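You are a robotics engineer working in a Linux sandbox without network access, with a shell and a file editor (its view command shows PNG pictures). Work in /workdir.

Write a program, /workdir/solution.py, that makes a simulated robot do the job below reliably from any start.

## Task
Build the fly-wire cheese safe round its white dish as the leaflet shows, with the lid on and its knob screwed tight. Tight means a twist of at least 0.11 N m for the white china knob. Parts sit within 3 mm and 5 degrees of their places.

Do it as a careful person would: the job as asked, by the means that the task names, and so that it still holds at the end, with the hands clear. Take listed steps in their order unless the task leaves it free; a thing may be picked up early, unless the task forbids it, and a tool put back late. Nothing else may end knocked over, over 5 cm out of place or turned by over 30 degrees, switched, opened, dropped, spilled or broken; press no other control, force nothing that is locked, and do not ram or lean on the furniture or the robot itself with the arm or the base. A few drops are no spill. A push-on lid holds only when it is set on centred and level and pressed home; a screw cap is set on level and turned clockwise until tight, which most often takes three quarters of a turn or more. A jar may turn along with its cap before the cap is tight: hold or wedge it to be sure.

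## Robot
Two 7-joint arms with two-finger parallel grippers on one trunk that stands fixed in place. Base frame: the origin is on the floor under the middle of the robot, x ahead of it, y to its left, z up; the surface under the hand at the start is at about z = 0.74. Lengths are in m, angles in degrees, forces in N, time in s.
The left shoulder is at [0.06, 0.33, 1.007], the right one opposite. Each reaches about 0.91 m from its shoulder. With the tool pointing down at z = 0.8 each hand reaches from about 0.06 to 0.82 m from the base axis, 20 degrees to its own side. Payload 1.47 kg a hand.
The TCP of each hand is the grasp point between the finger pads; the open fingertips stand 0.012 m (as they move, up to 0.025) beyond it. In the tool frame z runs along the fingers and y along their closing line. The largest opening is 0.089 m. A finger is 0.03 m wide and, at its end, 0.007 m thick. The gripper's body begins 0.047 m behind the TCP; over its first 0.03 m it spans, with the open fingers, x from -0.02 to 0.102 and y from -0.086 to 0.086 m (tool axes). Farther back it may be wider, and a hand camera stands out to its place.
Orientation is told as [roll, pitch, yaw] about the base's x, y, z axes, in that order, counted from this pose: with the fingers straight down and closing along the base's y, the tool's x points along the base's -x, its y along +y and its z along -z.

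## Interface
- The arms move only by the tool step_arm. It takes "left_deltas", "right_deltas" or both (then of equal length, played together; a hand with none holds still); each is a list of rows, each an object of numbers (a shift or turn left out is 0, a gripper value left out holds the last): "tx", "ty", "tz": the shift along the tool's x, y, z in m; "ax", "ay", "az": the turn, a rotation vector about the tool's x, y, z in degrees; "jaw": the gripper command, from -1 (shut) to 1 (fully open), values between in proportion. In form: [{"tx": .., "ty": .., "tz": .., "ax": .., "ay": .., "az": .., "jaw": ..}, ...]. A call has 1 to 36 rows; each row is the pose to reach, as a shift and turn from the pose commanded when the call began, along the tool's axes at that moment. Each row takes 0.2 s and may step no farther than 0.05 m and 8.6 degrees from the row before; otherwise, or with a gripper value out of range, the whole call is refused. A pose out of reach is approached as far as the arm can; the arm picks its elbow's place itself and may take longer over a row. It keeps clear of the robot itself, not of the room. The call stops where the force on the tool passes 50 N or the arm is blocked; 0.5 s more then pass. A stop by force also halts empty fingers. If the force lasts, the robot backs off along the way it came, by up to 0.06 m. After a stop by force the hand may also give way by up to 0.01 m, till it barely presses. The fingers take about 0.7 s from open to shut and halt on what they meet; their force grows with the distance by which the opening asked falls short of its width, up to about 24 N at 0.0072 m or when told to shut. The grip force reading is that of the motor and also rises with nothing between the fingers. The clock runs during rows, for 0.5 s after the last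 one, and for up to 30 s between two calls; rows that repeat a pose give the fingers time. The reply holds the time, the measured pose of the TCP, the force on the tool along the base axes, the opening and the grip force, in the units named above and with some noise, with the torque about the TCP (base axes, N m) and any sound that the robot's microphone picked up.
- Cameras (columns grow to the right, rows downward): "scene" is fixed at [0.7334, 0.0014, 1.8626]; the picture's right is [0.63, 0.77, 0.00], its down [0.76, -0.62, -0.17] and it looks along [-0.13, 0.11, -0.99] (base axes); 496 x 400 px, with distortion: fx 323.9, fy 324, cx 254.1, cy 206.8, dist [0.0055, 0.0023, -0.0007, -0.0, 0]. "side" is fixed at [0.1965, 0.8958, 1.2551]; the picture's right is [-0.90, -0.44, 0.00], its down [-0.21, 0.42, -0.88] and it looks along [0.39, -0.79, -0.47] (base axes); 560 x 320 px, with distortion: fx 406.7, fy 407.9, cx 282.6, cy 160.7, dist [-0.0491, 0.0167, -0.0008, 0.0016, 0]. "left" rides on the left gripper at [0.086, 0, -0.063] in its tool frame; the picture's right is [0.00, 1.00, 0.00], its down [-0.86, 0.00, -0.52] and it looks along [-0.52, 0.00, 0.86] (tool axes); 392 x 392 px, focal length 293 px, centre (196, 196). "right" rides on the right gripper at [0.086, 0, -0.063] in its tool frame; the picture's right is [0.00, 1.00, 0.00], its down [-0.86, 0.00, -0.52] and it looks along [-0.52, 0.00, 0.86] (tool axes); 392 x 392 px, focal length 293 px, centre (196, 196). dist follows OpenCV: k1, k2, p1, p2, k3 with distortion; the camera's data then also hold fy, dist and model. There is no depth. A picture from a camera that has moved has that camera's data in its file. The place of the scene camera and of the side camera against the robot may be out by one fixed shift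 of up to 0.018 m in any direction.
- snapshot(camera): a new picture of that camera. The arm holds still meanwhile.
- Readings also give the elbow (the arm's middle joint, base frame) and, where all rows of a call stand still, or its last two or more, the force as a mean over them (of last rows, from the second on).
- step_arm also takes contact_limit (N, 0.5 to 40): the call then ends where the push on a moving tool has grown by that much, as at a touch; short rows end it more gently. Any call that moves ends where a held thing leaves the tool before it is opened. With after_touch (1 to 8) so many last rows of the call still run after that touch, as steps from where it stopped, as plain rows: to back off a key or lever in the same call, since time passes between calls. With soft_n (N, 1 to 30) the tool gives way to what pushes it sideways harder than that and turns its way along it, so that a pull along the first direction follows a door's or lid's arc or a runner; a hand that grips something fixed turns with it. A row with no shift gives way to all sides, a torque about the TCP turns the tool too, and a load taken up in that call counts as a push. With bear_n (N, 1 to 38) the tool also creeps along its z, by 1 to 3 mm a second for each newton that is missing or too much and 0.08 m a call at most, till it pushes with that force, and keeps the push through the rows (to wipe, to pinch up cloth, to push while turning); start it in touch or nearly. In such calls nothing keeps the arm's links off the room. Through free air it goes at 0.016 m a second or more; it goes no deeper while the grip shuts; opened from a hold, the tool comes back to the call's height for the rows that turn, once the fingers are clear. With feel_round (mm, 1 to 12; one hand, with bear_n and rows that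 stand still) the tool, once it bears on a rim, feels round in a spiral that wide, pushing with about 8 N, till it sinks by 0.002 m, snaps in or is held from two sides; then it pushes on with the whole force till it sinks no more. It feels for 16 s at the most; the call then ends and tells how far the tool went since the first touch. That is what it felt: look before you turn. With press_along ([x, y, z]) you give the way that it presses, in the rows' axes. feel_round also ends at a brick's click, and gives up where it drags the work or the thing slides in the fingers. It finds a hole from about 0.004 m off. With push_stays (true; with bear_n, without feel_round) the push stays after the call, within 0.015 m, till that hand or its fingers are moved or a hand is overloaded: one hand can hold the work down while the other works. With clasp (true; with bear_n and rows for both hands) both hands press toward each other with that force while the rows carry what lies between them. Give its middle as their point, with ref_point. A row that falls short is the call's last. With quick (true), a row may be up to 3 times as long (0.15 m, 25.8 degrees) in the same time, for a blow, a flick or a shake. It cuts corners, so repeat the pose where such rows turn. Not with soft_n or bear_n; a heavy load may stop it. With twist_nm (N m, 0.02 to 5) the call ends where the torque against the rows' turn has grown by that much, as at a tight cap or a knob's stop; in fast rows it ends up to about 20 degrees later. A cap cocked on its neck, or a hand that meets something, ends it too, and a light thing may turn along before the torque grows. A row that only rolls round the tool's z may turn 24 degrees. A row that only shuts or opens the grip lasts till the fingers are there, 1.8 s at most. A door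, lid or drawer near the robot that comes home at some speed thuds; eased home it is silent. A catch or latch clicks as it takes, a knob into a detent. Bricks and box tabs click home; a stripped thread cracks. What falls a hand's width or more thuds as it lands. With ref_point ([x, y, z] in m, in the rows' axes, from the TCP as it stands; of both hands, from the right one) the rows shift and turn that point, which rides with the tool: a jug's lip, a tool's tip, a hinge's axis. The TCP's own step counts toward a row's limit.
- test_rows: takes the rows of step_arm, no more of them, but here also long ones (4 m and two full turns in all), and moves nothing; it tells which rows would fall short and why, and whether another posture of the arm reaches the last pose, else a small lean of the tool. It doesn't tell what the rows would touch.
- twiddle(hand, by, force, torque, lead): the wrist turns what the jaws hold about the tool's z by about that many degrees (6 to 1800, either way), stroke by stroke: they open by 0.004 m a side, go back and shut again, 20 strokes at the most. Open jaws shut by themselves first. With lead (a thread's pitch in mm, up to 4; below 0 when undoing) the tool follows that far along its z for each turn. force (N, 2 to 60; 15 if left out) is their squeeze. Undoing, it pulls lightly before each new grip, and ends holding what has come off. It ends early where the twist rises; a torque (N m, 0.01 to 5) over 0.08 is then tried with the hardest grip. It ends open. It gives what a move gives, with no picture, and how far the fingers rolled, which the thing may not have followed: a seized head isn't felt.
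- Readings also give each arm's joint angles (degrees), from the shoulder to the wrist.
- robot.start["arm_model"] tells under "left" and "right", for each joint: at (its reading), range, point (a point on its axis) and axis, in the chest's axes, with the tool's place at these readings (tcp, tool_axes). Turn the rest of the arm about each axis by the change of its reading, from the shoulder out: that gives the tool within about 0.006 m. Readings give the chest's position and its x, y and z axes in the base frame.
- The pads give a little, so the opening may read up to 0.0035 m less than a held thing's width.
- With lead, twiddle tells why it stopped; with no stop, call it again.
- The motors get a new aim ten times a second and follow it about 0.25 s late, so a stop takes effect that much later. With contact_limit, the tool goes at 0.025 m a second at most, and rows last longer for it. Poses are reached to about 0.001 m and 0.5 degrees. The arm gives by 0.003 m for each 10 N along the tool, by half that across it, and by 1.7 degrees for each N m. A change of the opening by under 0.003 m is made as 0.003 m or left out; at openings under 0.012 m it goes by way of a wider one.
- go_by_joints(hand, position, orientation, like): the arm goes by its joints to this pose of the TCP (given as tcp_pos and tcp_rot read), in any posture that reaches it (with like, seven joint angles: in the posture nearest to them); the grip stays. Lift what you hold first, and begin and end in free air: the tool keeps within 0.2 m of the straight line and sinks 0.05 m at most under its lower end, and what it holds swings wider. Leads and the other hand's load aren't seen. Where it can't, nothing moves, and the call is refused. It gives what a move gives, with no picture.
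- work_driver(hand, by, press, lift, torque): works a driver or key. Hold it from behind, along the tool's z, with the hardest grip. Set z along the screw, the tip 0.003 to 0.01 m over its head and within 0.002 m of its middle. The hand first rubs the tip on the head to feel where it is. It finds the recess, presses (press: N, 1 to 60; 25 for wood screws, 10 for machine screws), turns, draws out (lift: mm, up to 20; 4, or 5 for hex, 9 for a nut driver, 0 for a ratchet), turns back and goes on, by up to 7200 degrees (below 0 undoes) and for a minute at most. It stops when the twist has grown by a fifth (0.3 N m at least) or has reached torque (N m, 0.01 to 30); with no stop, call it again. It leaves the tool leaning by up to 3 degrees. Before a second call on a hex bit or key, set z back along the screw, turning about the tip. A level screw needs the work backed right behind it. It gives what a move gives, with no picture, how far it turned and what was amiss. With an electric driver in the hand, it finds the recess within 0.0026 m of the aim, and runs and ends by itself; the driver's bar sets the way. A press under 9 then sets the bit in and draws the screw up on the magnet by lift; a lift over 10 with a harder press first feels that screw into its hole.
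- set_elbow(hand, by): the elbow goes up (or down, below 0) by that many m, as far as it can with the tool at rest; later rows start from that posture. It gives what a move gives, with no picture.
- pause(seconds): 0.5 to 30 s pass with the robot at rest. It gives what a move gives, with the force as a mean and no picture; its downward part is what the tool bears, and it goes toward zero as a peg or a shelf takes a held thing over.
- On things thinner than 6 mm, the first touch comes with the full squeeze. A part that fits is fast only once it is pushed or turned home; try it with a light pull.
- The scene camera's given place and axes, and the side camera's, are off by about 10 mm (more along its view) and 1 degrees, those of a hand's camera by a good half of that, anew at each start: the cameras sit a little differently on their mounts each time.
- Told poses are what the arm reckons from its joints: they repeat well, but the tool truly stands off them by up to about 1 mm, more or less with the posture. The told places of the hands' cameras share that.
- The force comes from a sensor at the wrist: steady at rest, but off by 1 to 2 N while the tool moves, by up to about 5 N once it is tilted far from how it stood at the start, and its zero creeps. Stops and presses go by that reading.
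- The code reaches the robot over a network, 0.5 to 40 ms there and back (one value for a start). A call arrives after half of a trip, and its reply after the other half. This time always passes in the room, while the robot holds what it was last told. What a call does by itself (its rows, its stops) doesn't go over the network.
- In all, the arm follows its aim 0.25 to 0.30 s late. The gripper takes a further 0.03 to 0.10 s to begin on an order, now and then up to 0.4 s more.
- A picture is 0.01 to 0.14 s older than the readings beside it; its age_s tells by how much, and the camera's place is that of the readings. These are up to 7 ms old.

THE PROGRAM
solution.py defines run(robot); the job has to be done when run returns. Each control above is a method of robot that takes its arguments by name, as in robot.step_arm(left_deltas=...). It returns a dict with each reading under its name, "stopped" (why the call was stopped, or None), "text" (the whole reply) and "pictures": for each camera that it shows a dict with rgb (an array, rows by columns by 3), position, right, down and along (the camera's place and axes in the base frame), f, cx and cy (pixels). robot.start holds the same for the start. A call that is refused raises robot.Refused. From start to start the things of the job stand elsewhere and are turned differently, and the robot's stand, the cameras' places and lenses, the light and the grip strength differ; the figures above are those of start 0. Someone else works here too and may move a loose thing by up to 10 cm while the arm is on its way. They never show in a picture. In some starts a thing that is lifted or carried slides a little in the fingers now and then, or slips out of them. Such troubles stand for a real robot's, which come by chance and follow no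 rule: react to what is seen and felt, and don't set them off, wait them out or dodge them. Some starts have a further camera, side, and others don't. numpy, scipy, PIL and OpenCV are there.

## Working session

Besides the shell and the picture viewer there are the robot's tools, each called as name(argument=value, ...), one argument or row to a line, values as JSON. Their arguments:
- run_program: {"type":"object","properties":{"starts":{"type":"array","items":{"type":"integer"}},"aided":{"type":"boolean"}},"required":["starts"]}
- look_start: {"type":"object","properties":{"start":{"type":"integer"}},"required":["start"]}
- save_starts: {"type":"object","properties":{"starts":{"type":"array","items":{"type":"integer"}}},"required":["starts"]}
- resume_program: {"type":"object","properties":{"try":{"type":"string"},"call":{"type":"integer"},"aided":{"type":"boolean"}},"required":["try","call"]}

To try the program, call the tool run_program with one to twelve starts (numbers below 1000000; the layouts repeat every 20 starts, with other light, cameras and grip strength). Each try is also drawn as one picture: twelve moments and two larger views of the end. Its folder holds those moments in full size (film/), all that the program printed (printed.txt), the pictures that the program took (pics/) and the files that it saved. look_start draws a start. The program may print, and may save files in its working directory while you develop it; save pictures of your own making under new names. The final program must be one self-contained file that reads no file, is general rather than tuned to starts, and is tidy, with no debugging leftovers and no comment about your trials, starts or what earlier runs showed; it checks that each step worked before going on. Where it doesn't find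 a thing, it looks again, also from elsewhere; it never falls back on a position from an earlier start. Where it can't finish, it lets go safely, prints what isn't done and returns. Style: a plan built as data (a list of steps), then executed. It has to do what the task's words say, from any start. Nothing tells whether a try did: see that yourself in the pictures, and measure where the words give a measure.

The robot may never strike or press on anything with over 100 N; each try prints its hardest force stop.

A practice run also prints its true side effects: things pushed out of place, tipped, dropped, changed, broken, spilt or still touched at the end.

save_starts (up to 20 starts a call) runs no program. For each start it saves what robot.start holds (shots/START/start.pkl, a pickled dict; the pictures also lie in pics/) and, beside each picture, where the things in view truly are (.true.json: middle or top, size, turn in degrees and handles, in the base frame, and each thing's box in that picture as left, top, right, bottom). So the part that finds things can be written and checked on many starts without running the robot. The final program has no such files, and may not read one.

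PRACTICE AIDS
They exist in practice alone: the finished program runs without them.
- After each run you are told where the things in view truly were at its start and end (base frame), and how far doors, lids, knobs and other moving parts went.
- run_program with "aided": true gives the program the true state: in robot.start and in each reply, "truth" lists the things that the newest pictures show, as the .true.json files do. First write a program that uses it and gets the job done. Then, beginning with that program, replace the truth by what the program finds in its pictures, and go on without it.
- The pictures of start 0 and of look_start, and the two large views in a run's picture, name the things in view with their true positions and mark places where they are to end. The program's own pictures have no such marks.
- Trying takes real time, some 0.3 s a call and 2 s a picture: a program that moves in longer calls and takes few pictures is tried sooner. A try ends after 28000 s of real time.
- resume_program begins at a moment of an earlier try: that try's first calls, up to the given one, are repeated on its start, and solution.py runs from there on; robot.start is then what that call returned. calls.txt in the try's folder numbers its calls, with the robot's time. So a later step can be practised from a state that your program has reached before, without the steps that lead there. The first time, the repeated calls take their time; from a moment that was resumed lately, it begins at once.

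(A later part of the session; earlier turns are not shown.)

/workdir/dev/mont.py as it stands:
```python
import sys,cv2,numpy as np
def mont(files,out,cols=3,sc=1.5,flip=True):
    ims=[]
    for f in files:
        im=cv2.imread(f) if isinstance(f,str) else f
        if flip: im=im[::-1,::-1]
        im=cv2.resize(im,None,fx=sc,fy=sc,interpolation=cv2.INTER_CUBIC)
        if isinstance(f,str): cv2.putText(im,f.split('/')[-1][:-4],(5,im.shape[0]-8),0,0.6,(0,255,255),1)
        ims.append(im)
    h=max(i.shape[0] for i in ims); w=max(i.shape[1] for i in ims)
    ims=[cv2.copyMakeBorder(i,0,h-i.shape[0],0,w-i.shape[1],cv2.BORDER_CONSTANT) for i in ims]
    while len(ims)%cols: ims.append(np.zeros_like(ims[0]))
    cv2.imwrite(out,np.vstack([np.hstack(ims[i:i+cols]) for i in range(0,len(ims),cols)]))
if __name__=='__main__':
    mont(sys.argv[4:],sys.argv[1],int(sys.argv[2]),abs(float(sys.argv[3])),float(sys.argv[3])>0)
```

```bash
cd /workdir; cat src/90_plan.py src/55_parts.py src/50_arm.py src/00_head.py
```

```text
# ----------------------------------------------------------------------------------------- steps

STROKE, THREAD, TIGHT = 260, 0.001, 0.18


def bring_base_near(scene):
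    """Slides the empty base to where its seats are easy to reach, if that is worth it."""
    base, movable = scene.one("base"), [scene.one(kind) for kind in ("frame", "lid", "knob", "dish")]
    places, costs, in_the_way = slides(scene, base, np.arange(-9, 10) * 0.02, (0, -15, 15, -30, 30), movable)
    costs += ease_of_building(scene, places)
    for i in sorted(np.argsort(costs)[:25], key=lambda i: costs[i] + ease_of_fetching(scene, places[i], in_the_way[i])):
        if np.allclose(places[i], base.place):
            return
        if np.isfinite(shove_grip(scene, base, places[i])[0]):
            for thing in in_the_way[i]:
                set_aside(scene, thing, [(base.shape, place) for place in between(base.place, places[i], (0.5, 1))])
            return shove(scene, base, places[i])


def bring_panels_near(scene):
    """Draws the panel rack a little nearer if its farthest panel is hard to reach."""
    rack, how = scene.one("panel_rack"), HANDLING["panel"]
    panels = nearest_first([panel for panel in scene.all("panel") if panel.holder is rack])
    if not panels or min(grip_costs(scene, arm, panels[-1]).min() for arm in scene.arms) < 2.5:
        return
    places, costs, _ = slides(scene, rack, np.arange(-8, 9) * 0.005, (0, -8, 8, -15, 15, -22, 22))
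    tools = (places @ panels[-1].local)[:, None] @ how.grips
    reach = [effort(arm, [tools @ pose(z=-VIEW_BACK), pose(z=LIFT) @ tools]) for arm in scene.arms]
    costs += 3 * np.min(reach + how.costs, (0, 2))
    costs[~np.less([apart(place, scene.homes[rack]) for place in places], (0.043, 23)).all(1)] = np.inf
    if np.isfinite(costs.min()) and not np.allclose(places[costs.argmin()], rack.place):
        shove(scene, panels[0], places[costs.argmin()])


def set_aside(scene, thing, reserved=(), serves=lambda: True):
    """Moves a part to a free spot on the table that `serves`."""
    start = thing.local
    for spot in free_spots(scene, thing, start, reserved):
        thing.local = spot
        good, thing.local = serves(), start
        goals = np.array([spot @ pose(yaw=yaw) for yaw in QUARTERS])
        if good and np.isfinite(choose(scene, thing, goals)[0]):
            pick_up(scene, thing, lambda: goals)
            return set_down(scene, thing, [spot])
    raise Trouble(f"no free spot was found for the {thing.kind}")


def fetch(scene, thing, goals, upright):
    """Picks a thing up for its goals; if no grip serves at both ends, it is first set down nearer."""
    def serves():
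        return np.isfinite(choose(scene, thing, goals(), upright)[0])

    if thing.holder is None and not serves():
        set_aside(scene, thing, serves=serves)
    pick_up(scene, thing, goals, upright)


def fit_part(scene, kind):
    """Puts the next part of a kind into the farthest of its free seats."""
    how = HANDLING[kind]
    holder = scene.one(how.holder)
    loose = nearest_first([thing for thing in scene.all(kind) if thing.seat is None])
    thing = next((thing for thing in loose if thing.holder is not thing.rack), loose[0])
    shoulder = min(SHOULDERS.values(), key=lambda shoulder: np.linalg.norm(shoulder - thing.place[:3, 3]))
    seat = max(free_seats(scene, kind), key=lambda i: np.linalg.norm((holder.place @ how.seats[i])[:3, 3] - shoulder))
    fetch(scene, thing, lambda: holder.place @ how.seats[seat] @ how.turns, upright=kind == "knob")
    arm = thing.holder
    insert(scene, thing, holder, how.seats[seat] @ how.turns, how.entry)
    check_seated(scene, arm, thing)
    thing.seat = seat


def screw_knob(scene):
    """Turns the knob down its stud, stroke by stroke, and then tight."""
    knob, how = scene.one("knob"), HANDLING["knob"]

    def wound_back():
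        costs = [np.median(grip_costs(scene, arm, knob)[how.upright]) for arm in scene.arms]
        arm, grip = scene.arms[np.argmin(costs)], how.grips[how.upright][0]
        wrist = SENSES[arm.side][6] * solve(arm.side, knob.place @ grip)[0][0, 6]
        return min(costs), arm, grip @ pose(yaw=-STROKE / 2 - wrist)

    arm, grip = take(scene, knob, wound_back)
    arm.roll(90, 15, bear_n=3, twist_nm=0.1)
    tight = False
    for _ in range(14):
        free = arm.roll(STROKE / 2 - arm.wrist, 10, 0.0007, twist_nm=0.06)
        sunk = (arm.wrist + STROKE / 2) / 360 * THREAD
        knob.local = shifted(knob.local, -min(sunk, knob.local[2, 3] - BOSS_TOP) * UP)
        tight = not free and tighten(arm)
        if tight:
            break
        arm.jaws(0.042)
        arm.roll(-STROKE / 2 - arm.wrist, 22)
        arm.slide(knob.place @ grip)
        arm.jaws(0)
    let_go(arm, knob, knob.holder, knob.place)
    if not tight:
        raise Trouble("the knob has not come tight")
    check_seated(scene, arm, knob)


def tighten(arm):
    """Turns on in small steps; tells whether the twist has come to that of a tight knob."""
    twists = [0.0]
    while arm.wrist < 160 and len(twists) < 25 and min(twists[-2:]) < TIGHT:
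        arm.play([{"az": 1.0}] + [{"az": 2.0}] * 3, arm.aim @ pose(yaw=2))
        twists.append(arm.torque[2])
    return min(twists[-2:]) >= TIGHT


def clear_hands(scene):
    for arm in scene.arms:
        park(scene, arm)


def empty_hands(scene):
    """Puts back what the hands hold; where that fails, it first looks over the table."""
    for thing in filter(None, [held(scene, arm) for arm in scene.arms]):
        try:
            put_back(scene, thing)
        except Trouble:
            survey(scene)
            if isinstance(thing.holder, Arm):
                put_back(scene, thing)


def let_go_safely(scene):
    """Puts back what the hands hold, or else sets it on the table, and takes them clear."""
    try:
        empty_hands(scene)
    except Trouble:
        for thing in filter(None, [held(scene, arm) for arm in scene.arms]):
            set_down(scene, thing, free_spots(scene, thing, thing.place))
    clear_hands(scene)


PLAN = [
    ("find the parts", survey),
    ("bring the panels within reach", bring_panels_near),
    ("set the base within reach", bring_base_near),
    ("put the dish into the recess", fit_part, "dish"),
    *[(f"stand post {number} in the base", fit_part, "post") for number in range(1, 5)],
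    ("see that the panels are still within reach", bring_panels_near),
    *[(f"slide panel {number} into the grooves", fit_part, "panel") for number in range(1, 5)],
    ("set the top frame on the pegs", fit_part, "frame"),
    ("put the lid on", fit_part, "lid"),
    ("set the knob on its stud", fit_part, "knob"),
    ("screw the knob tight", screw_knob),
    ("take the hands clear", clear_hands),
]


def carry_out(robot, scene, title, action, *arguments, attempts=4):
    """Does a step; after a trouble it empties the hands, looks round and tries again. Tells if it is done."""
    for attempt in range(attempts):
        try:
            if attempt and action is not survey:
                empty_hands(scene)
                survey(scene)
            action(scene, *arguments)
            return True
        except (Trouble, robot.Refused) as trouble:
            print(f"{title}: {trouble}")
    return False


def run(robot):
    scene = Scene(robot)
    for number, step in enumerate(PLAN):
        if not carry_out(robot, scene, *step):
            carry_out(robot, scene, "let go safely", let_go_safely, attempts=2)
            print("Not done: " + "; ".join(title for title, *_ in PLAN[number:]))
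            return
    print("The cheese safe is built and its knob is tight.")
# ----------------------------------------------------------------------------- how parts are held

class Handling:
    """How a kind of part is gripped and where it belongs.

    `pinches` are the tool's poses, in the part's frame, at the point that the pads close on; the TCP is
    `depth` behind it. The tool may take `tilts` about its closing line, each with a shift of that point.
    The jaws come `opening` wide and read `width` on the part, which may then sit off by `slack`.
    Its `seats` are poses on the part of kind `holder`, at any of its `turns`; it meets them `entry` above.
    """

    def __init__(self, pinches, depth, tilts, opening, width, slack, holder=None, seats=(), entry=0.0, turns=(0,)):
        self.depth, self.opening, self.width, self.slack = depth, opening, width, np.array(slack)
        self.holder, self.seats, self.entry = holder, list(seats), entry
        self.turns = np.array([pose(yaw=yaw) for yaw in turns])
        options = list(product(pinches, (0, 180), tilts))
        self.grips = np.array([pinch @ pose(yaw=flip) @ pose(*tilts[tilt], pitch=tilt) @ pose(z=-depth)
                               for pinch, flip, tilt in options])
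        tilts = np.array([tilt for _, _, tilt in options])
        self.upright = tilts == 0
        # A tilt that brings the camera over the part shows less of it.
        self.costs = (tilts / 25) ** 2 + np.maximum(tilts, 0) / 12


def about(pinch, step, end=360):
    """A pinch turned about the part's upright axis."""
    return [pose(yaw=yaw) @ pinch @ DOWN for yaw in range(0, end, step)]


def both_ways(rises):
    """Tilts to either side, each with the rise that keeps the finger's corner clear."""
    return {sign * tilt: (0, 0, -rise) for tilt, rise in rises.items() for sign in (1, -1)}


QUARTERS, ANY_WAY, STRAIGHT = range(0, 360, 90), range(0, 360, 30), {0: (0, 0, 0)}
HANDLING = {
    "base": Handling(about(pose(0, -0.0583, 0.0167), 90), 0.0213, STRAIGHT, 0.075, 0.0597, [0] * 6),
    "dish": Handling(about(pose(0, -0.0415, 0.017, roll=20), 20), 0.0253, STRAIGHT, 0.022, 0.0072,
                     [0.002, 0.001, 0.003, 2, 2, 3], "base", [pose(z=BASE_TOP - RECESS_DEPTH)], RECESS_DEPTH, ANY_WAY),
    "post": Handling(about(pose(z=0.094), 90, 180), 0.006, both_ways({0: 0, 20: 0, 35: 0}), 0.035, 0.02,
                     [0.0005, 0.0002, 0.003, 0.3, 2, 0.3],
                     "base", [pose(yaw=yaw) @ pose(-PITCH, -PITCH, BASE_TOP) for yaw in QUARTERS], TENON),
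    "panel": Handling(about(pose(z=0.096), 360), 0.006, {-t: (0.008 + 0.0008 * t, 0, 0) for t in (0, 8, 15, 22, 30)},
                      0.025, 0.006, [0, 0.0002, 0.003, 0.2, 2, 0.2],
                      "base", [pose(yaw=yaw) @ pose(0, -PITCH, BASE_TOP) for yaw in QUARTERS], POST_LENGTH, (0, 180)),
    "frame": Handling(about(pose(0, -0.0725, 0.0075), 90), 0.02, both_ways({0: 0, 20: 0.003}), 0.04, 0.025,
                      [0.001, 0.0003, 0.003, 0.4, 2, 1], "base", [pose(z=BASE_TOP + POST_LENGTH)], PEG, QUARTERS),
    "lid": Handling(about(pose(z=0.0215), 30, 180), 0.02, both_ways({0: 0, 20: 0.004, 30: 0.005}), 0.04, 0.024,
                    [0.0015, 0.0002, 0.003, 2, 2, 0.5], "frame", [pose(z=FRAME_TOP - PLUG)], PLUG, QUARTERS),
    "knob": Handling(about(pose(z=0.019), 30, 180), 0.01, both_ways({0: 0, 20: 0.004, 35: 0.005, 50: 0.006}),
                     0.05, 0.0316, [0.001, 0.0002, 0.003, 0, 2, 1.5],
                     "lid", [pose(z=BOSS_TOP + 0.0063)], 0.005, ANY_WAY),
}
# ------------------------------------------------------------------------------------------ arms

class Arm:
    """One arm: its readings, the pose that it was last told to take and its camera's place on the tool."""

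    def __init__(self, robot, side):
        self.robot, self.side, self.mount = robot, side, MOUNT
        self.parking = np.array(PARKING, float)
        self.read(robot.start)
        self.aim = self.place

    def read(self, reply):
        roll, pitch, yaw = reply[self.side + "_tcp_rot"]
        self.place = pose(*reply[self.side + "_tcp_pos"], yaw, pitch, roll) @ DOWN
        self.joints, self.force, self.torque = (np.array(reply[f"{self.side}_{name}"], float)
                                                for name in ("joint angles", "contact_force", "wrist_torque"))
        self.opening, self.stopped = reply[self.side + "_opening"], reply.get("stopped")

    @property
    def wrist(self):
        """The last joint's angle, counted about the tool's z."""
        return SENSES[self.side][6] * self.joints[6]

    def play(self, rows, goal, **options):
        """Plays rows that lead to `goal`; tells whether they ran to their end."""
        self.read(self.robot.step_arm(**{self.side + "_deltas": rows}, **options))
        arrived = not self.stopped and "bear_n" not in options and apart(self.place, goal)[0] < 0.005
        self.aim = goal if arrived else self.place
        return arrived

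    def slide(self, goal, step=0.02, turn=6.0, **options):
        """Moves straight to a pose; tells whether it got there."""
        way = inverse(self.aim) @ goal
        twist = Rotation.from_matrix(way[:3, :3]).as_rotvec(degrees=True)
        count = int(np.clip(np.ceil(max(np.linalg.norm(way[:3, 3]) / step, np.linalg.norm(twist) / turn)), 1, 36))
        rows = [dict(zip(("tx", "ty", "tz", "ax", "ay", "az"), map(float, np.r_[way[:3, 3], twist] * (i + 1) / count)))
                for i in range(count)]
        return self.play(rows, goal, **options)

    def roll(self, angle, step, sink=0.0, **options):
        """Turns about the tool's z while it advances along it."""
        count = max(1, int(np.ceil(abs(angle) / step)))
        rows = [{"az": float(angle * (i + 1) / count), "tz": float(sink * (i + 1) / count)} for i in range(count)]
        return self.play(rows, self.aim @ pose(z=sink, yaw=angle), **options)

    def bear(self, force, **options):
        """Presses straight down."""
        self.play([{}] * 8, self.aim, bear_n=force, press_along=(-self.aim[2, :3]).tolist(), **options)

    def swing(self, joints):
        """Goes to a posture by the joints or, where that is refused, along the same way in rows."""
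        goal = link_frames(self.side, joints)[-1][0]
        angles = Rotation.from_matrix((goal @ DOWN)[:3, :3]).as_euler("xyz", degrees=True)
        for _ in range(3):
            try:
                self.read(self.robot.go_by_joints(hand=self.side, position=goal[:3, 3].tolist(),
                                                  orientation=angles.tolist(), like=list(map(float, joints))))
            except self.robot.Refused:
                for tool in link_frames(self.side, np.linspace(self.joints, joints, 8))[-1][1:]:
                    self.slide(tool)
                    if self.stopped:
                        break
            self.aim = self.place if self.stopped else goal
            if self.stopped or np.abs(self.joints - joints).max() < 15:
                break

    def jaws(self, opening):
        self.play([{"jaw": float(np.clip(2 * opening / WIDEST - 1, -1, 1))}] * 2, self.aim)

    def rest(self, seconds=0.5):
        self.read(self.robot.pause(seconds=seconds))

    def snapshot(self):
        self.rest()
        return self.robot.snapshot(camera=self.side)["pictures"][self.side]
"""Builds the fly-wire cheese safe: dish, four posts, four panels, top frame, lid and knob.

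Things are found by their colours and then measured by fitting their edges to the pictures of the
hand cameras. Grips and ways are chosen for reach and clearance. Lengths are in m, angles in degrees.
"""
from functools import cache
from itertools import product

import cv2
import numpy as np
from scipy.spatial.transform import Rotation

TABLE = 0.74
UP = np.array([0.0, 0.0, 1.0])


class Trouble(Exception):
    """A step has not worked."""


# ---------------------------------------------------------------------------------------- poses

def pose(x=0.0, y=0.0, z=0.0, yaw=0.0, pitch=0.0, roll=0.0):
    """The 4 x 4 matrix of a shift and of turns about x, y and z."""
    (cy, cp, cr), (sy, sp, sr) = (f(np.radians([yaw, pitch, roll])) for f in (np.cos, np.sin))
    return np.array([[cy * cp, cy * sp * sr - sy * cr, cy * sp * cr + sy * sr, x],
                     [sy * cp, sy * sp * sr + cy * cr, sy * sp * cr - cy * sr, y],
                     [-sp, cp * sr, cp * cr, z],
                     [0.0, 0.0, 0.0, 1.0]])


def inverse(m):
    out = np.eye(4)
    out[:3, :3] = m[:3, :3].T
    out[:3, 3] = -m[:3, :3].T @ m[:3, 3]
    return out


def carry(m, points):
    return np.asarray(points) @ m[:3, :3].T + m[:3, 3]


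def shifted(m, by):
    out = m.copy()
    out[:3, 3] += by
    return out


def unit(v):
    return v / np.maximum(np.linalg.norm(v, axis=-1, keepdims=True), 1e-12)


def yaw_of(m):
    return np.degrees(np.arctan2(m[1, 0], m[0, 0]))


def pitch_of(m):
    return np.degrees(np.arctan2(m[0, 2], m[2, 2]))


def apart(a, b):
    """The distance and the angle between two poses."""
    cosine = (np.trace(a[:3, :3].T @ b[:3, :3]) - 1) / 2
    return np.linalg.norm(a[:3, 3] - b[:3, 3]), np.degrees(np.arccos(np.clip(cosine, -1, 1)))


def spread(low, high, step):
    return np.linspace(low, high, max(2, int(np.ceil(abs(high - low) / step)) + 1))
```

```bash
cd /workdir; cat dev/lib.py dev/dbg.py dev/drop.py dev/expL.py dev/build.sh; ls runs | tail -20
```

```text
import glob,pickle,json,sys,time,types
for _f in sorted(glob.glob('/workdir/src/*.py')): exec(compile(open(_f).read(),_f,'exec'))
from mont import mont
def lean_of(m): return np.degrees(np.arccos(np.clip(m[2, 2], -1, 1)))
np.set_printoptions(precision=4,suppress=True,linewidth=170)
def fake_robot(r): return types.SimpleNamespace(start=r)
def oldpic(f,arm):
    r=pickle.load(open('/workdir/runs/'+f+'.pkl','rb')); arm.read(r['last'])
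    return Picture(r['pictures'][arm.side],arm)
def draw(fit,S=3,crop=True,gamma=0.75,size=620):
    ims={}
    for pic,px,n,_ in fit.lines():
        if id(pic) not in ims: ims[id(pic)]=[cv2.resize((255*(pic.rgb[:,:,::-1]/255.)**gamma).astype(np.uint8),None,fx=S,fy=S,interpolation=cv2.INTER_CUBIC),[]]
        im,al=ims[id(pic)]; al+=list(px)
        for p in px: cv2.circle(im,tuple(int(v) for v in np.round((p+.5)*S-.5)),1,(0,0,255),-1)
    out=[]
    for im,al in ims.values():
        if crop and al:
            lo=np.maximum((np.min(al,0)-12)*S,0).astype(int); hi=((np.max(al,0)+12)*S).astype(int); im=im[lo[1]:hi[1],lo[0]:hi[0]]
        f=min(1,size/max(im.shape)); out.append(cv2.resize(im,None,fx=f,fy=f,interpolation=cv2.INTER_AREA))
    return out
def sheet(ims,out='/workdir/pics/a.png',cols=4,H=480):
    rows=[]
    for i in range(0,len(ims),cols):
        r=np.zeros((H,cols*H,3),np.uint8)
        for j,im in enumerate(ims[i:i+cols]):
            s=H/max(im.shape[:2]); im=cv2.resize(im,None,fx=s,fy=s,interpolation=cv2.INTER_AREA)[:H,:H]; r[:im.shape[0],j*H:j*H+im.shape[1]]=im
        rows.append(r)
    cv2.imwrite(out,np.vstack(rows))
def rdir(s): return f"{'014' if s<10 else '015'}_start{s}"
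def startof(s): return pickle.load(open(f'/workdir/runs/{rdir(s)}/start.pkl','rb'))
def kind_of(n): return ('post_rack' if n=='post rack' else 'panel_rack' if n=='panel rack' else 'post' if 'post' in n else 'panel' if 'panel' in n else 'base' if 'base' in n else 'frame' if 'frame' in n else 'lid' if 'lid' in n else 'dish' if 'dish' in n else 'knob' if 'knob' in n else n)
def truth(s):
    out={}
    for t in startof(s)['truth']: out.setdefault(kind_of(t['name']),[]).append(pose(*t['centre'][:2],TABLE,t.get('yaw',0)))
    return out
def load(run,n):
    d=glob.glob(f'/workdir/runs/{run}*')[0]; st=pickle.load(open(f'{d}/p{n:03d}.pkl','rb'))
    sc=Scene(fake_robot(startof(0))); arms={a.side:a for a in sc.arms}; arm=arms[st['side']]
    arm.place,arm.opening,arm.mount=st['tool'],st['opening'],st['mount']
    for t,(k,h,l) in zip(sc.things,st['things']): t.holder=sc.things[h] if isinstance(h,int) else h and arms[h]; t.local=l
    st['rgb']=cv2.imdecode(st['rgb'],1)
    return sc,arm,Picture(st,arm,sc.group(arm))
def overlay(sc,pic,things=None,S=3,crop=False,size=900):
    things=things or [t for t in sc.things if t.root.local is not None and t.kind!='leaflet']
    f=Fit.__new__(Fit); f.layout=lambda x:[(pic,pic.camera,*p) for p in pairs(things)]; f.doubt=np.ones(1); f.x=np.zeros(1); f.cover=sc.cover([pic],things)
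    return draw(f,S=S,crop=crop,size=size)[0]
import pickle, time
np.set_printoptions(precision=1, suppress=True, linewidth=200)
DBG = dict(n=0, t=0, truth={}, log=open('log.txt', 'w', buffering=1))
def say(*a): print(f"{DBG['t']:.0f}", *a, file=DBG['log'])
def lean_of(m): return np.degrees(np.arccos(np.clip(m[2, 2], -1, 1)))
def p6(m): return np.r_[m[:3, 3] * 1e3, Rotation.from_matrix(m[:3, :3]).as_rotvec(degrees=True)]
_read = Arm.read
def read(self, r):
    _read(self, r); DBG['t'] = r['time']; self.reply = r
    snd = [l for l in r.get('text', '').split('\n') if 'sound' in l or 'heard' in l]
    if self.stopped or snd: say('   stop', self.side[0], str(self.stopped)[:70], self.place[:3, 3] * 1e3, 'F', self.force, *snd)
Arm.read = read
_look = Scene.look
def look(self, arm):
    p = _look(self, arm); DBG['n'] += 1; p.n = DBG['n']
    st = dict(rgb=p.rgb, f=p.focal, cx=p.centre[0] + .5, cy=p.centre[1] + .5, side=arm.side, tool=p.tool, opening=arm.opening, mount=arm.mount,
              things=[(t.kind, self.things.index(t.holder) if isinstance(t.holder, Thing) else t.holder and t.holder.side, t.local) for t in self.things])
    st['rgb'] = cv2.imencode('.png', p.rgb)[1]; pickle.dump(st, open(f"p{p.n:03d}.pkl", 'wb')); return p
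Scene.look = look
_measure = Scene.measure
def measure(self, pictures, thing, doubt, pivot=None, search=True, by=None):
    f = _measure(self, pictures, thing, doubt, pivot, search, by); d = np.asarray(doubt, float); x = np.zeros(6); x[d > 0] = f.x
    if thing.kind != 'leaflet': say(f"   p{pictures[0].n} {thing.kind}{'@hand' if isinstance(thing.holder, Arm) else '/' + by[0].kind if by else ''} {f.support:.2f}/{f.count}", (x * [1e3, 1e3, 1e3, 1, 1, 1])[d > 0])
    return f
Scene.measure = measure
def traced(name, after=lambda r, *a: ''):
    fn = globals()[name]
    def w(*a, **k):
        try: r = fn(*a, **k)
        except Exception as e: say(' ', name, 'RAISED', repr(e)[:200]); raise
        say(' ', name, after(r, *a)); return r
    globals()[name] = w
traced('take', lambda r, sc, t, c: f"{t.kind} {r[0].side} tilt {180 - lean_of(r[1]):.0f} w={r[0].opening * 1e3:.1f} at {t.place[:2, 3] * 1e3} q={r[0].joints.round()}")
traced('lower', lambda r, arm, t, goal, e: f"above {r * 1e3:.1f} err {p6(inverse(goal) @ t.place)} F {arm.force}")
traced('shove', lambda r, sc, h, place: f"{h.root.kind} miss {p6(inverse(place) @ h.root.place)}")
traced('tighten', lambda r, arm: f"{r} wrist {arm.wrist:.0f} T {arm.torque * 100}")
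traced('measure_in_hand', lambda r, sc, p, t: f"{t.kind} {r} p{p.n} {p6(t.local)}")
traced("insert"); traced('check_seated'); traced('survey')
_roll = Arm.roll
def roll(self, *a, **k):
    r = _roll(self, *a, **k); say('   roll', round(a[0]), r, f'wrist {self.wrist:.0f} z {self.place[2, 3] * 1e3:.1f} w {self.opening * 1e3:.1f}', 'F', self.force, 'T', self.torque * 100); return r
Arm.roll = roll
_init = Scene.__init__
def init(self, robot): _init(self, robot); DBG['scene'] = self
Scene.__init__ = init
_bear = Arm.bear
def bear(self, *a, **k):
    _bear(self, *a, **k); say('   bear', a, k, self.place[:3, 3] * 1e3, self.force)
Arm.bear = bear
def announce(title, action):
    def w(*a): say('==', title); return action(*a)
    return globals()['survey'] if action.__name__ == 'survey' else w
PLAN = [(t, announce(t, a), *r) for t, a, *r in PLAN]
# practice only: lets the part go somewhere along its loaded way
DROP = dict(want=lambda thing: False, rng=None)
_drive = drive
def drive(scene, arm, joints):
    thing = held(scene, arm)
    if thing and np.abs(arm.joints - joints).max() > 1 and DROP['want'](thing):
        way = np.r_[[arm.joints], route(scene, arm, joints)]
        dense = np.concatenate([np.linspace(a, b, 40) for a, b in zip(way, way[1:])])
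        tools = link_frames(arm.side, dense)[-1]; s = np.r_[0, np.cumsum(np.linalg.norm(np.diff(tools[:, :3, 3], axis=0), axis=1))]
        share = DROP['rng'].uniform(0.05, 1.0); k = int(np.searchsorted(s, share * s[-1] - 0.05)); e = min(len(s) - 1, int(np.searchsorted(s, share * s[-1] + 0.03)))
        for q in way[1:k // 40 + 1]: arm.swing(q)
        if np.abs(arm.joints - dense[k]).max() > 1: arm.swing(dense[k])
        w = inverse(arm.aim) @ tools[e]; tw = Rotation.from_matrix(w[:3, :3]).as_rotvec(degrees=True)
        n = int(max(2, np.ceil(np.linalg.norm(w[:3, 3]) / 0.04), np.ceil(np.linalg.norm(tw) / 8)))
        jaw = 2 * (HANDLING[thing.kind].width + 0.012) / WIDEST - 1
        rows = [dict(zip(("tx", "ty", "tz", "ax", "ay", "az"), map(float, np.r_[w[:3, 3], tw] * min(1, (i + 1) / n))), **({'jaw': jaw} if i >= n - 2 else {})) for i in range(n + 2)]
        arm.play(rows, tools[e]); print(f'DROPPED {thing.kind} at share {share:.2f}, foot {(thing.place[:3, 3] - TABLE * UP).round(3).tolist()}'); say('DROPPED', thing.kind)
        arm.jaws(0)
        return check_hold(scene, arm)
    return _drive(scene, arm, joints)
_run = run
def run(robot):
    DROP['rng'] = np.random.default_rng(int(abs(robot.start['left_tcp_pos'][0]) * 1e4) + 2); left = set(KINDS)
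    def want(t):
        go = t.kind in left and (t.kind == 'dish' or all(p.seat is not None for p in DBG['scene'].all('panel')))
        if go: left.discard(t.kind)
        return go
    DROP['want'] = want; _run(robot)
#!/bin/bash
# usage: build.sh [experiment file]
cd /workdir; python3 - "$@" <<'PY'
import glob,sys,re
parts=[open(f).read().strip('\n') for f in sorted(glob.glob('src/*.py'))]+[open(f).read().strip('\n') for f in sys.argv[1:]]
open('solution.py','w').write('\n\n\n'.join(parts)+'\n')
PY
python3 -m py_compile solution.py && wc -l solution.py
028_start102
028_start104
028_start105
028_start106
028_start109
028_start110
028_start113
028_start114
028_start115
028_start116
028_start132
029_start101
030_start106
031_start116
032_start104
033_start101
034_start102
035_start116
036_start104
037_start113
```

```bash
cd /workdir; cat src/70_planning.py; sed -n 40,121p src/40_geometry.py
```

```text
# -------------------------------------------------------------------------------- grips and ways

VIEW_BACK, HOVER, LIFT = 0.055, 0.025, 0.035
LEAST_GAP, LEAST_SPARE = 0.004, 0.006


def effort(arm, stages, opening=0.0, obstacles=None):
    """The cost of each option, given as a row of the tool's poses; infinite if out of reach or in the way."""
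    stages = np.stack(stages, -3)
    joints, spare = solve(arm.side, stages)
    cost = np.where(spare > LEAST_SPARE, strain(joints, spare), np.inf).reshape(-1, stages.shape[-3]).max(1)
    joints = joints.reshape(len(cost), -1, 7)
    cost[np.ptp(joints, axis=1).max(1) > 60] = np.inf
    able = np.isfinite(cost)
    if obstacles is not None and able.any():
        gaps = obstacles.gaps(*arm_balls(arm.side, joints[able].reshape(-1, 7), hand_balls(opening)))
        gaps = gaps.reshape(able.sum(), -1).min(1)
        cost[able] += np.where(gaps > LEAST_GAP, np.maximum(0.02 - gaps, 0) / 0.01, np.inf)
    return cost.reshape(stages.shape[:-3])


def grip_costs(scene, arm, thing, gone=(), more=()):
    """The cost of taking a thing by each of its grips, with some things gone and some more in the way."""
    how = HANDLING[thing.kind]
    tools = thing.place @ how.grips
    stages = [tools @ pose(z=-VIEW_BACK), tools, pose(z=LIFT) @ tools]
    return effort(arm, stages, how.opening, scene.obstacles(arm, [thing, *gone], more)) + how.costs


def seat_costs(scene, arm, thing, goals, locals_, entry):
    """The cost of setting a thing on each goal (rows) from each of its poses in the hand (columns)."""
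    how = HANDLING[thing.kind]
    tools = pose(z=0.003) @ np.asarray(goals)[:, None] @ np.linalg.inv(locals_)
    stages = [pose(z=entry + HOVER) @ tools, tools, tools @ pose(z=-VIEW_BACK)]
    return effort(arm, stages, how.opening, scene.obstacles(arm, [thing]))


def choose(scene, thing, goals, upright=False, sliding=False):
    """The cost, arm and grip of the easiest way to bring a thing to one of the goals."""
    how, options = HANDLING[thing.kind], []
    for arm in scene.arms:
        costs = np.where(upright & ~how.upright, np.inf, grip_costs(scene, arm, thing))
        able = np.isfinite(costs)
        if able.any() and sliding:
            tools = [place @ how.grips[able] for place in between(thing.place, goals[0], (0, 0.5, 1))]
            costs[able] += effort(arm, tools, how.opening, scene.obstacles(arm, scene.group(thing.root)))
        elif able.any():
            costs[able] += seat_costs(scene, arm, thing, goals, np.linalg.inv(how.grips[able]), how.entry).min(0)
        options.append((costs.min(), arm, how.grips[costs.argmin()]))
    return min(options, key=lambda option: option[0])


def lookout(scene, thing, tool, guides):
    """A pose at or somewhat above `tool` from which the camera sees enough of the guides past a held part."""
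    arm, turn = thing.holder, pose(yaw=yaw_of(tool))
    shifts = carry(turn, [(0, 0, 0), *product((0, -0.02, 0.02, -0.04, 0.04), (0, -0.03, 0.03), (0.025, 0.06, 0.1))])
    tools = np.array([shifted(tool, shift) for shift in shifts])
    costs = effort(arm, [tools], arm.opening, scene.obstacles(arm)) + np.linalg.norm(shifts, axis=1) / 0.04
    costs[scene.gaps(arm, solve(arm.side, tools)[0]) < 0] = np.inf
    for i in np.flatnonzero(np.isfinite(costs)):
        camera, sight = tools[i] @ arm.mount, np.zeros((2, 2))
        cover = pairs(scene.standing()) + [(finger_shape(arm.opening), tools[i]), (thing.shape, tools[i] @ thing.local)]
        for shape, place in pairs(guides):
            points, ways = shape.outline(carry(inverse(place), camera[:3, 3]), FOCAL)
            points, ways = carry(place, points), ways @ place[:3, :3].T
            seen = carry(inverse(camera), points)
            shown = (np.abs(seen[:, :2]) < 0.62 * seen[:, 2:]).all(1) & ~hidden(points, camera[:3, 3], cover)
            normals = unit(np.cross(ways, points - camera[:3, 3]))[shown, :2]
            sight += normals.T @ normals
        costs[i] += 20 / (np.linalg.eigvalsh(sight)[0] + 1)
    return tools[costs.argmin()]


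def route(scene, arm, goal):
    """Postures by way of which the arm gets to a posture, clear of everything and, with a load, low."""
    obstacles, riders, loaded = scene.obstacles(arm), scene.riders(arm), bool(scene.group(arm))
    ends = np.array([arm.joints, goal])
    tools, end_gaps = link_frames(arm.side, ends)[-1], scene.gaps(arm, ends)
    if end_gaps[1] < -0.003:
        raise Trouble(f"there is no room where the {arm.side} arm is to go")

    @cache
    def crowding(a, b):
        joints = np.linspace(a, b, 3 + int((np.abs(np.subtract(b, a)) * (1, 1, 1, 1, 0.5, 0.5, 0.3)).max() / 1.5))
        gaps = obstacles.gaps(*arm_balls(arm.side, joints, riders))
        off = np.linalg.norm(link_frames(arm.side, joints)[-1][:, None, :3, 3] - tools[:, :3, 3], axis=2)
        wanted = np.minimum(0.04, (end_gaps + 0.3 * off).min(1))
        clear = (gaps > np.minimum(0.008, (end_gaps - 0.002 + 0.1 * off).min(1))).all()
        return 200 * np.maximum(wanted - gaps, 0).max() if clear else np.inf

    def length(way):
        points = link_frames(arm.side, way)[-1][:, :3, 3]
        heights = (points[1:, 2] + points[:-1, 2]) / 2 - TABLE
        return len(way) + loaded * 100 * np.linalg.norm(np.diff(points, axis=0), axis=1) @ heights

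    def above(tool):
        rises = (np.arange(0.82, 1.2, 0.025) if loaded else np.arange(0.88, 1.2, 0.06)) - tool[2, 3]
        postures = [solve(arm.side, raised(arm.side, tool, rise)) for rise in rises[rises > 0.02]]
        return [[]] + [[tuple(joints[0])] for joints, spare in postures if spare[0] > 0]

    best_cost, best = np.inf, None
    for aside in ((0, 0, 0), (-0.04, 0, 0), (0, 0.04, 0), (0, -0.04, 0), (0.04, 0, 0)):
        choices = product(([], [PARKING]), *(above(shifted(tool, aside)) for tool in tools))
        ways = [[tuple(ends[0]), *up, *middle, *down, tuple(ends[1])] for middle, up, down in choices]
        for cost, way in sorted(zip(map(length, ways), ways), key=lambda option: option[0]):
            for a, b in zip(way, way[1:]):
                cost += crowding(a, b) if cost < best_cost else 0
            if cost < best_cost:
                best_cost, best = cost, way
        if best is not None:
            return np.array(best[1:])
    raise Trouble(f"no clear way was found for the {arm.side} arm")


def room_for(scene, thing, places, around):
    """The gap between a thing at each of these places and the table's edge or the (shape, pose) pairs around."""
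    hx, hy, _ = thing.shape.corners(np.eye(4)).max((0, 1))
    footprint = np.array(list(product(spread(-hx, hx, 0.02), spread(-hy, hy, 0.02), [0.008])))
    points = footprint @ places[:, :3, :3].transpose(0, 2, 1) + places[:, None, :3, 3]
    edge = np.minimum(points[..., :2] - scene.table[0], scene.table[1] - points[..., :2]).min((1, 2))
    return np.minimum(Obstacles(around).gaps(points, 0.0), edge + 0.005)


def free_spots(scene, thing, near, reserved=()):
    """Places on the table with room for a part and well within reach, the best ones first."""
    spots = np.array([pose(x, y, TABLE, yaw_of(near)) for x, y in product(*map(spread, *scene.table, (0.012, 0.012)))])
    reach = np.min([np.linalg.norm(spots[:, :2, 3] - at[:2], axis=1) for at in SHOULDERS.values()], 0)
    gaps = room_for(scene, thing, spots, pairs(scene.standing([thing])) + list(reserved))
    costs = np.linalg.norm((spots - near)[:, :2, 3], axis=1) / 0.2 + np.maximum(np.abs(reach - 0.5) - 0.1, 0) / 0.03
    costs += np.where(gaps > 0.007, np.maximum(0.06 - gaps, 0) / 0.02 + 0.02 / np.maximum(gaps, 0.007), np.inf)
    return spots[np.argsort(costs)[:min(120, np.isfinite(costs).sum())]]


def ease_of_building(scene, places):
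    """The cost of reaching all seats that are still free, with the base at each of these places."""
    total, offsets = np.zeros(len(places)), {"base": np.eye(4)}
    for kind, how in HANDLING.items():
        loose = [thing for thing in scene.all(kind) if thing.seat is None]
        if how.seats:
            offsets[kind] = offsets[how.holder] @ how.seats[0]
        if how.seats and loose:
            side = min(SHOULDERS, key=lambda side: np.linalg.norm(SHOULDERS[side] - loose[0].place[:3, 3]))
            usable = how.upright | (kind != "knob")
            for seat in free_seats(scene, kind):
                goals = pose(z=how.entry + HOVER) @ places @ offsets[how.holder] @ how.seats[seat]
                joints, spare = solve(side, goals[:, None] @ how.grips[usable])
                costs = np.where(spare > LEAST_SPARE + 0.004, strain(joints, spare), 30).reshape(len(places), -1)
                total += (costs + how.costs[usable]).min(1)
    return total


def ease_of_fetching(scene, place, gone):
    """The cost of taking each part in its turn, past the safe as it will stand at this place."""
    total, gone, safe = 0.0, [scene.one("base"), scene.one("dish"), *gone], [(SHAPES["safe"], place)]
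    for kind in ("post", "panel", "frame", "lid", "knob"):
        for thing in nearest_first([thing for thing in scene.all(kind) if thing not in gone]):
            total += min(12, *(grip_costs(scene, arm, thing, gone, safe).min() for arm in scene.arms))
            gone.append(thing)
    return total


def nearest_first(things):
    return sorted(things, key=lambda thing: min(np.linalg.norm(at - thing.place[:3, 3]) for at in SHOULDERS.values()))


def free_seats(scene, kind):
    return [i for i in range(len(HANDLING[kind].seats)) if all(thing.seat != i for thing in scene.all(kind))]


def slides(scene, thing, shifts, yaws, movable=()):
    """Places that a thing can slide to in a straight line, with their costs and the movable things in the way."""
    moves = np.array([(x, y, yaw) for x, y, yaw in product(shifts, shifts, yaws)])
    ways = np.array([[shifted(thing.place @ pose(yaw=share * yaw), (share * x, share * y, 0)) for x, y, yaw in moves]
                     for share in np.linspace(0, 1, 5)])

    def crowding(things):
        gaps = np.array([room_for(scene, thing, places, pairs(things)) for places in ways])
        clear = (gaps > np.minimum(0.012, gaps[0] - 0.001)).all(0)
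        return np.where(clear, np.maximum(0.04 - gaps[-1], 0) / 0.02, np.inf)

    costs = np.hypot(*moves.T[:2]) / 0.05 + np.abs(moves[:, 2]) / 20 + 3 * np.any(moves, axis=1)
    costs += crowding(scene.standing([*scene.group(thing), *movable]))
    ways, costs = ways[:, np.isfinite(costs)], costs[np.isfinite(costs)]
    hindrances = np.array([crowding([other]) for other in movable]).reshape(-1, len(costs))
    in_the_way = [[other for other, cost in zip(movable, column) if cost == np.inf] for column in hindrances.T]
    return ways[-1], costs + np.minimum(hindrances, 4).sum(0), in_the_way
        bends = [np.arccos(np.clip((a * a + span * span - b * b) / (2 * a * span), -1, 1))
                 for a, b in ((upper, fore), (fore, upper))]
        lift = slope - bends[0] - np.arctan2(LINKS[2][0], LINKS[1][2])
        dip = slope + bends[1] - np.arctan2(LINKS[3][0], LINKS[3][2])
        before, forearm = forearm, np.c_[np.sin(dip) * np.cos(heading), np.sin(dip) * np.sin(heading), np.cos(dip)]
    joints = np.degrees(np.c_[heading, lift, 0 * lift, dip - lift, np.zeros((len(tools), 3))])
    rest = (turns(2, joints[:, 0]) @ turns(1, np.degrees(dip))).transpose(0, 2, 1) @ tools
    joints[:, 4:] = np.degrees(np.c_[np.arctan2(rest[:, 1, 2], rest[:, 0, 2]), np.arccos(np.clip(rest[:, 2, 2], -1, 1)),
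                                     np.arctan2(-rest[:, 2, 1], rest[:, 2, 0])])
    within = ((np.abs(joints) < (100, 100, 1, 165, 100, 150, 160)).all(1) & (joints[:, 5] > 20)
              & (np.linalg.norm(forearm - before, axis=1) < 0.01))
    return joints * SENSES[side], np.where(within, upper + fore - span, -1.0)


def strain(joints, spare):
    """A cost for postures near the arm's limits."""
    limits = np.maximum(np.abs(joints) - (70, 70, 0, 140, 30, 120, 130), 0).sum(1) + np.maximum(40 - joints[:, 5], 0)
    return limits / 40 + np.maximum(0.03 - spare, 0) / 0.02


def hand_balls(opening):
    """Balls (x, y, z, radius) that fill the hand and its camera, in the tool's frame."""
    tip, half = fingertip(opening), opening / 2
    balls = [(0, 0, -0.09, 0.04), (0, 0, -0.13, 0.045), (0, 0, -0.18, 0.05), (0, 0, -0.235, 0.055),
             (0.088, 0, -0.08, 0.028), (0.085, 0, -0.12, 0.018), (0.06, 0, -0.145, 0.02)]
    for sign in (-1, 1):
        balls += [(x, sign * (half + 0.0035), tip - z, 0.0035)
                  for x in (-0.0125, 0, 0.0125) for z in (0.0035, 0.013, 0.026)]
        balls += [(x, sign * (half + 0.008), tip - z, 0.008) for x in (-0.008, 0.008) for z in (0.026, 0.04)]
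        balls += [(0, sign * (half + 0.018), tip - 0.058, 0.018), (0, sign * (half / 2 + 0.035), -0.068, 0.025)]
    return np.array(balls)


def arm_balls(side, joints, riders):
    """The middles and radii of balls that fill the arm, and of `riders` on its tool, for rows of joint angles."""
    frames = link_frames(side, joints)
    shoulder, elbow, wrist, flange = (frames[i][:, :3, 3] for i in (0, 2, 3, 5))
    links = [a + (b - a) * t for a, b in ((shoulder, elbow), (elbow, wrist)) for t in (0.35, 0.7, 1.0)] + [flange]
    riding = riders[:, :3] @ frames[6][:, :3, :3].transpose(0, 2, 1) + frames[6][:, None, :3, 3]
    return np.concatenate([np.stack(links, 1), riding], 1), np.r_[[0.085] * 6, 0.05, riders[:, 3]]


class Obstacles:
    """The blocks of (shape, pose) pairs."""

    def __init__(self, things):
        blocks = [(inverse(place @ pose(*middle)), half) for shape, place in things for middle, half in shape.blocks]
        self.backs = np.array([back[:3] for back, _ in blocks], np.float32).reshape(-1, 3, 4)
        self.halves = np.array([half for _, half in blocks], np.float32).reshape(-1, 3)

    def gaps(self, middles, radii):
        """The least gap to any block for each row of balls."""
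        points = middles.astype(np.float32)
        least = np.full(points.shape[:2], 1.0, np.float32)
        for back, half in zip(self.backs, self.halves):
            over = np.abs(points @ back[:, :3].T + back[:, 3]) - half
            outside = np.maximum(over, 0)
            least = np.minimum(least, np.sqrt(np.einsum("ijk,ijk->ij", outside, outside)) + np.minimum(over.max(2), 0))
        return (least - radii).min(1)


def between(a, b, shares):
    """Poses on the straight way from a to b."""
    turn = Rotation.from_matrix(a[:3, :3].T @ b[:3, :3]).as_rotvec()
    out = np.tile(np.eye(4), (len(shares), 1, 1))
    out[:, :3, :3] = a[:3, :3] @ Rotation.from_rotvec(np.outer(shares, turn)).as_matrix()
    out[:, :3, 3] = a[:3, 3] + np.outer(shares, b[:3, 3] - a[:3, 3])
    return out


def raised(side, tool, by):
    """The tool's pose lifted, and drawn toward the shoulder as far as its reach asks."""
    inward = unit((SHOULDERS[side] - tool[:3, 3]) * (1, 1, 0))
    tries = np.array([shifted(tool, by * UP + step * inward) for step in np.arange(0, 0.2, 0.005)])
    return tries[np.argmax(solve(side, tries)[1] > 0.008)]


def view_pose(mount, target, distance, heading, slant):
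    """The tool's pose for a look at a point, from the side of `heading`, `slant` off the vertical."""
    return pose(*target, heading, slant) @ pose(0, 0, distance, -90, 0, 180) @ inverse(mount)
```

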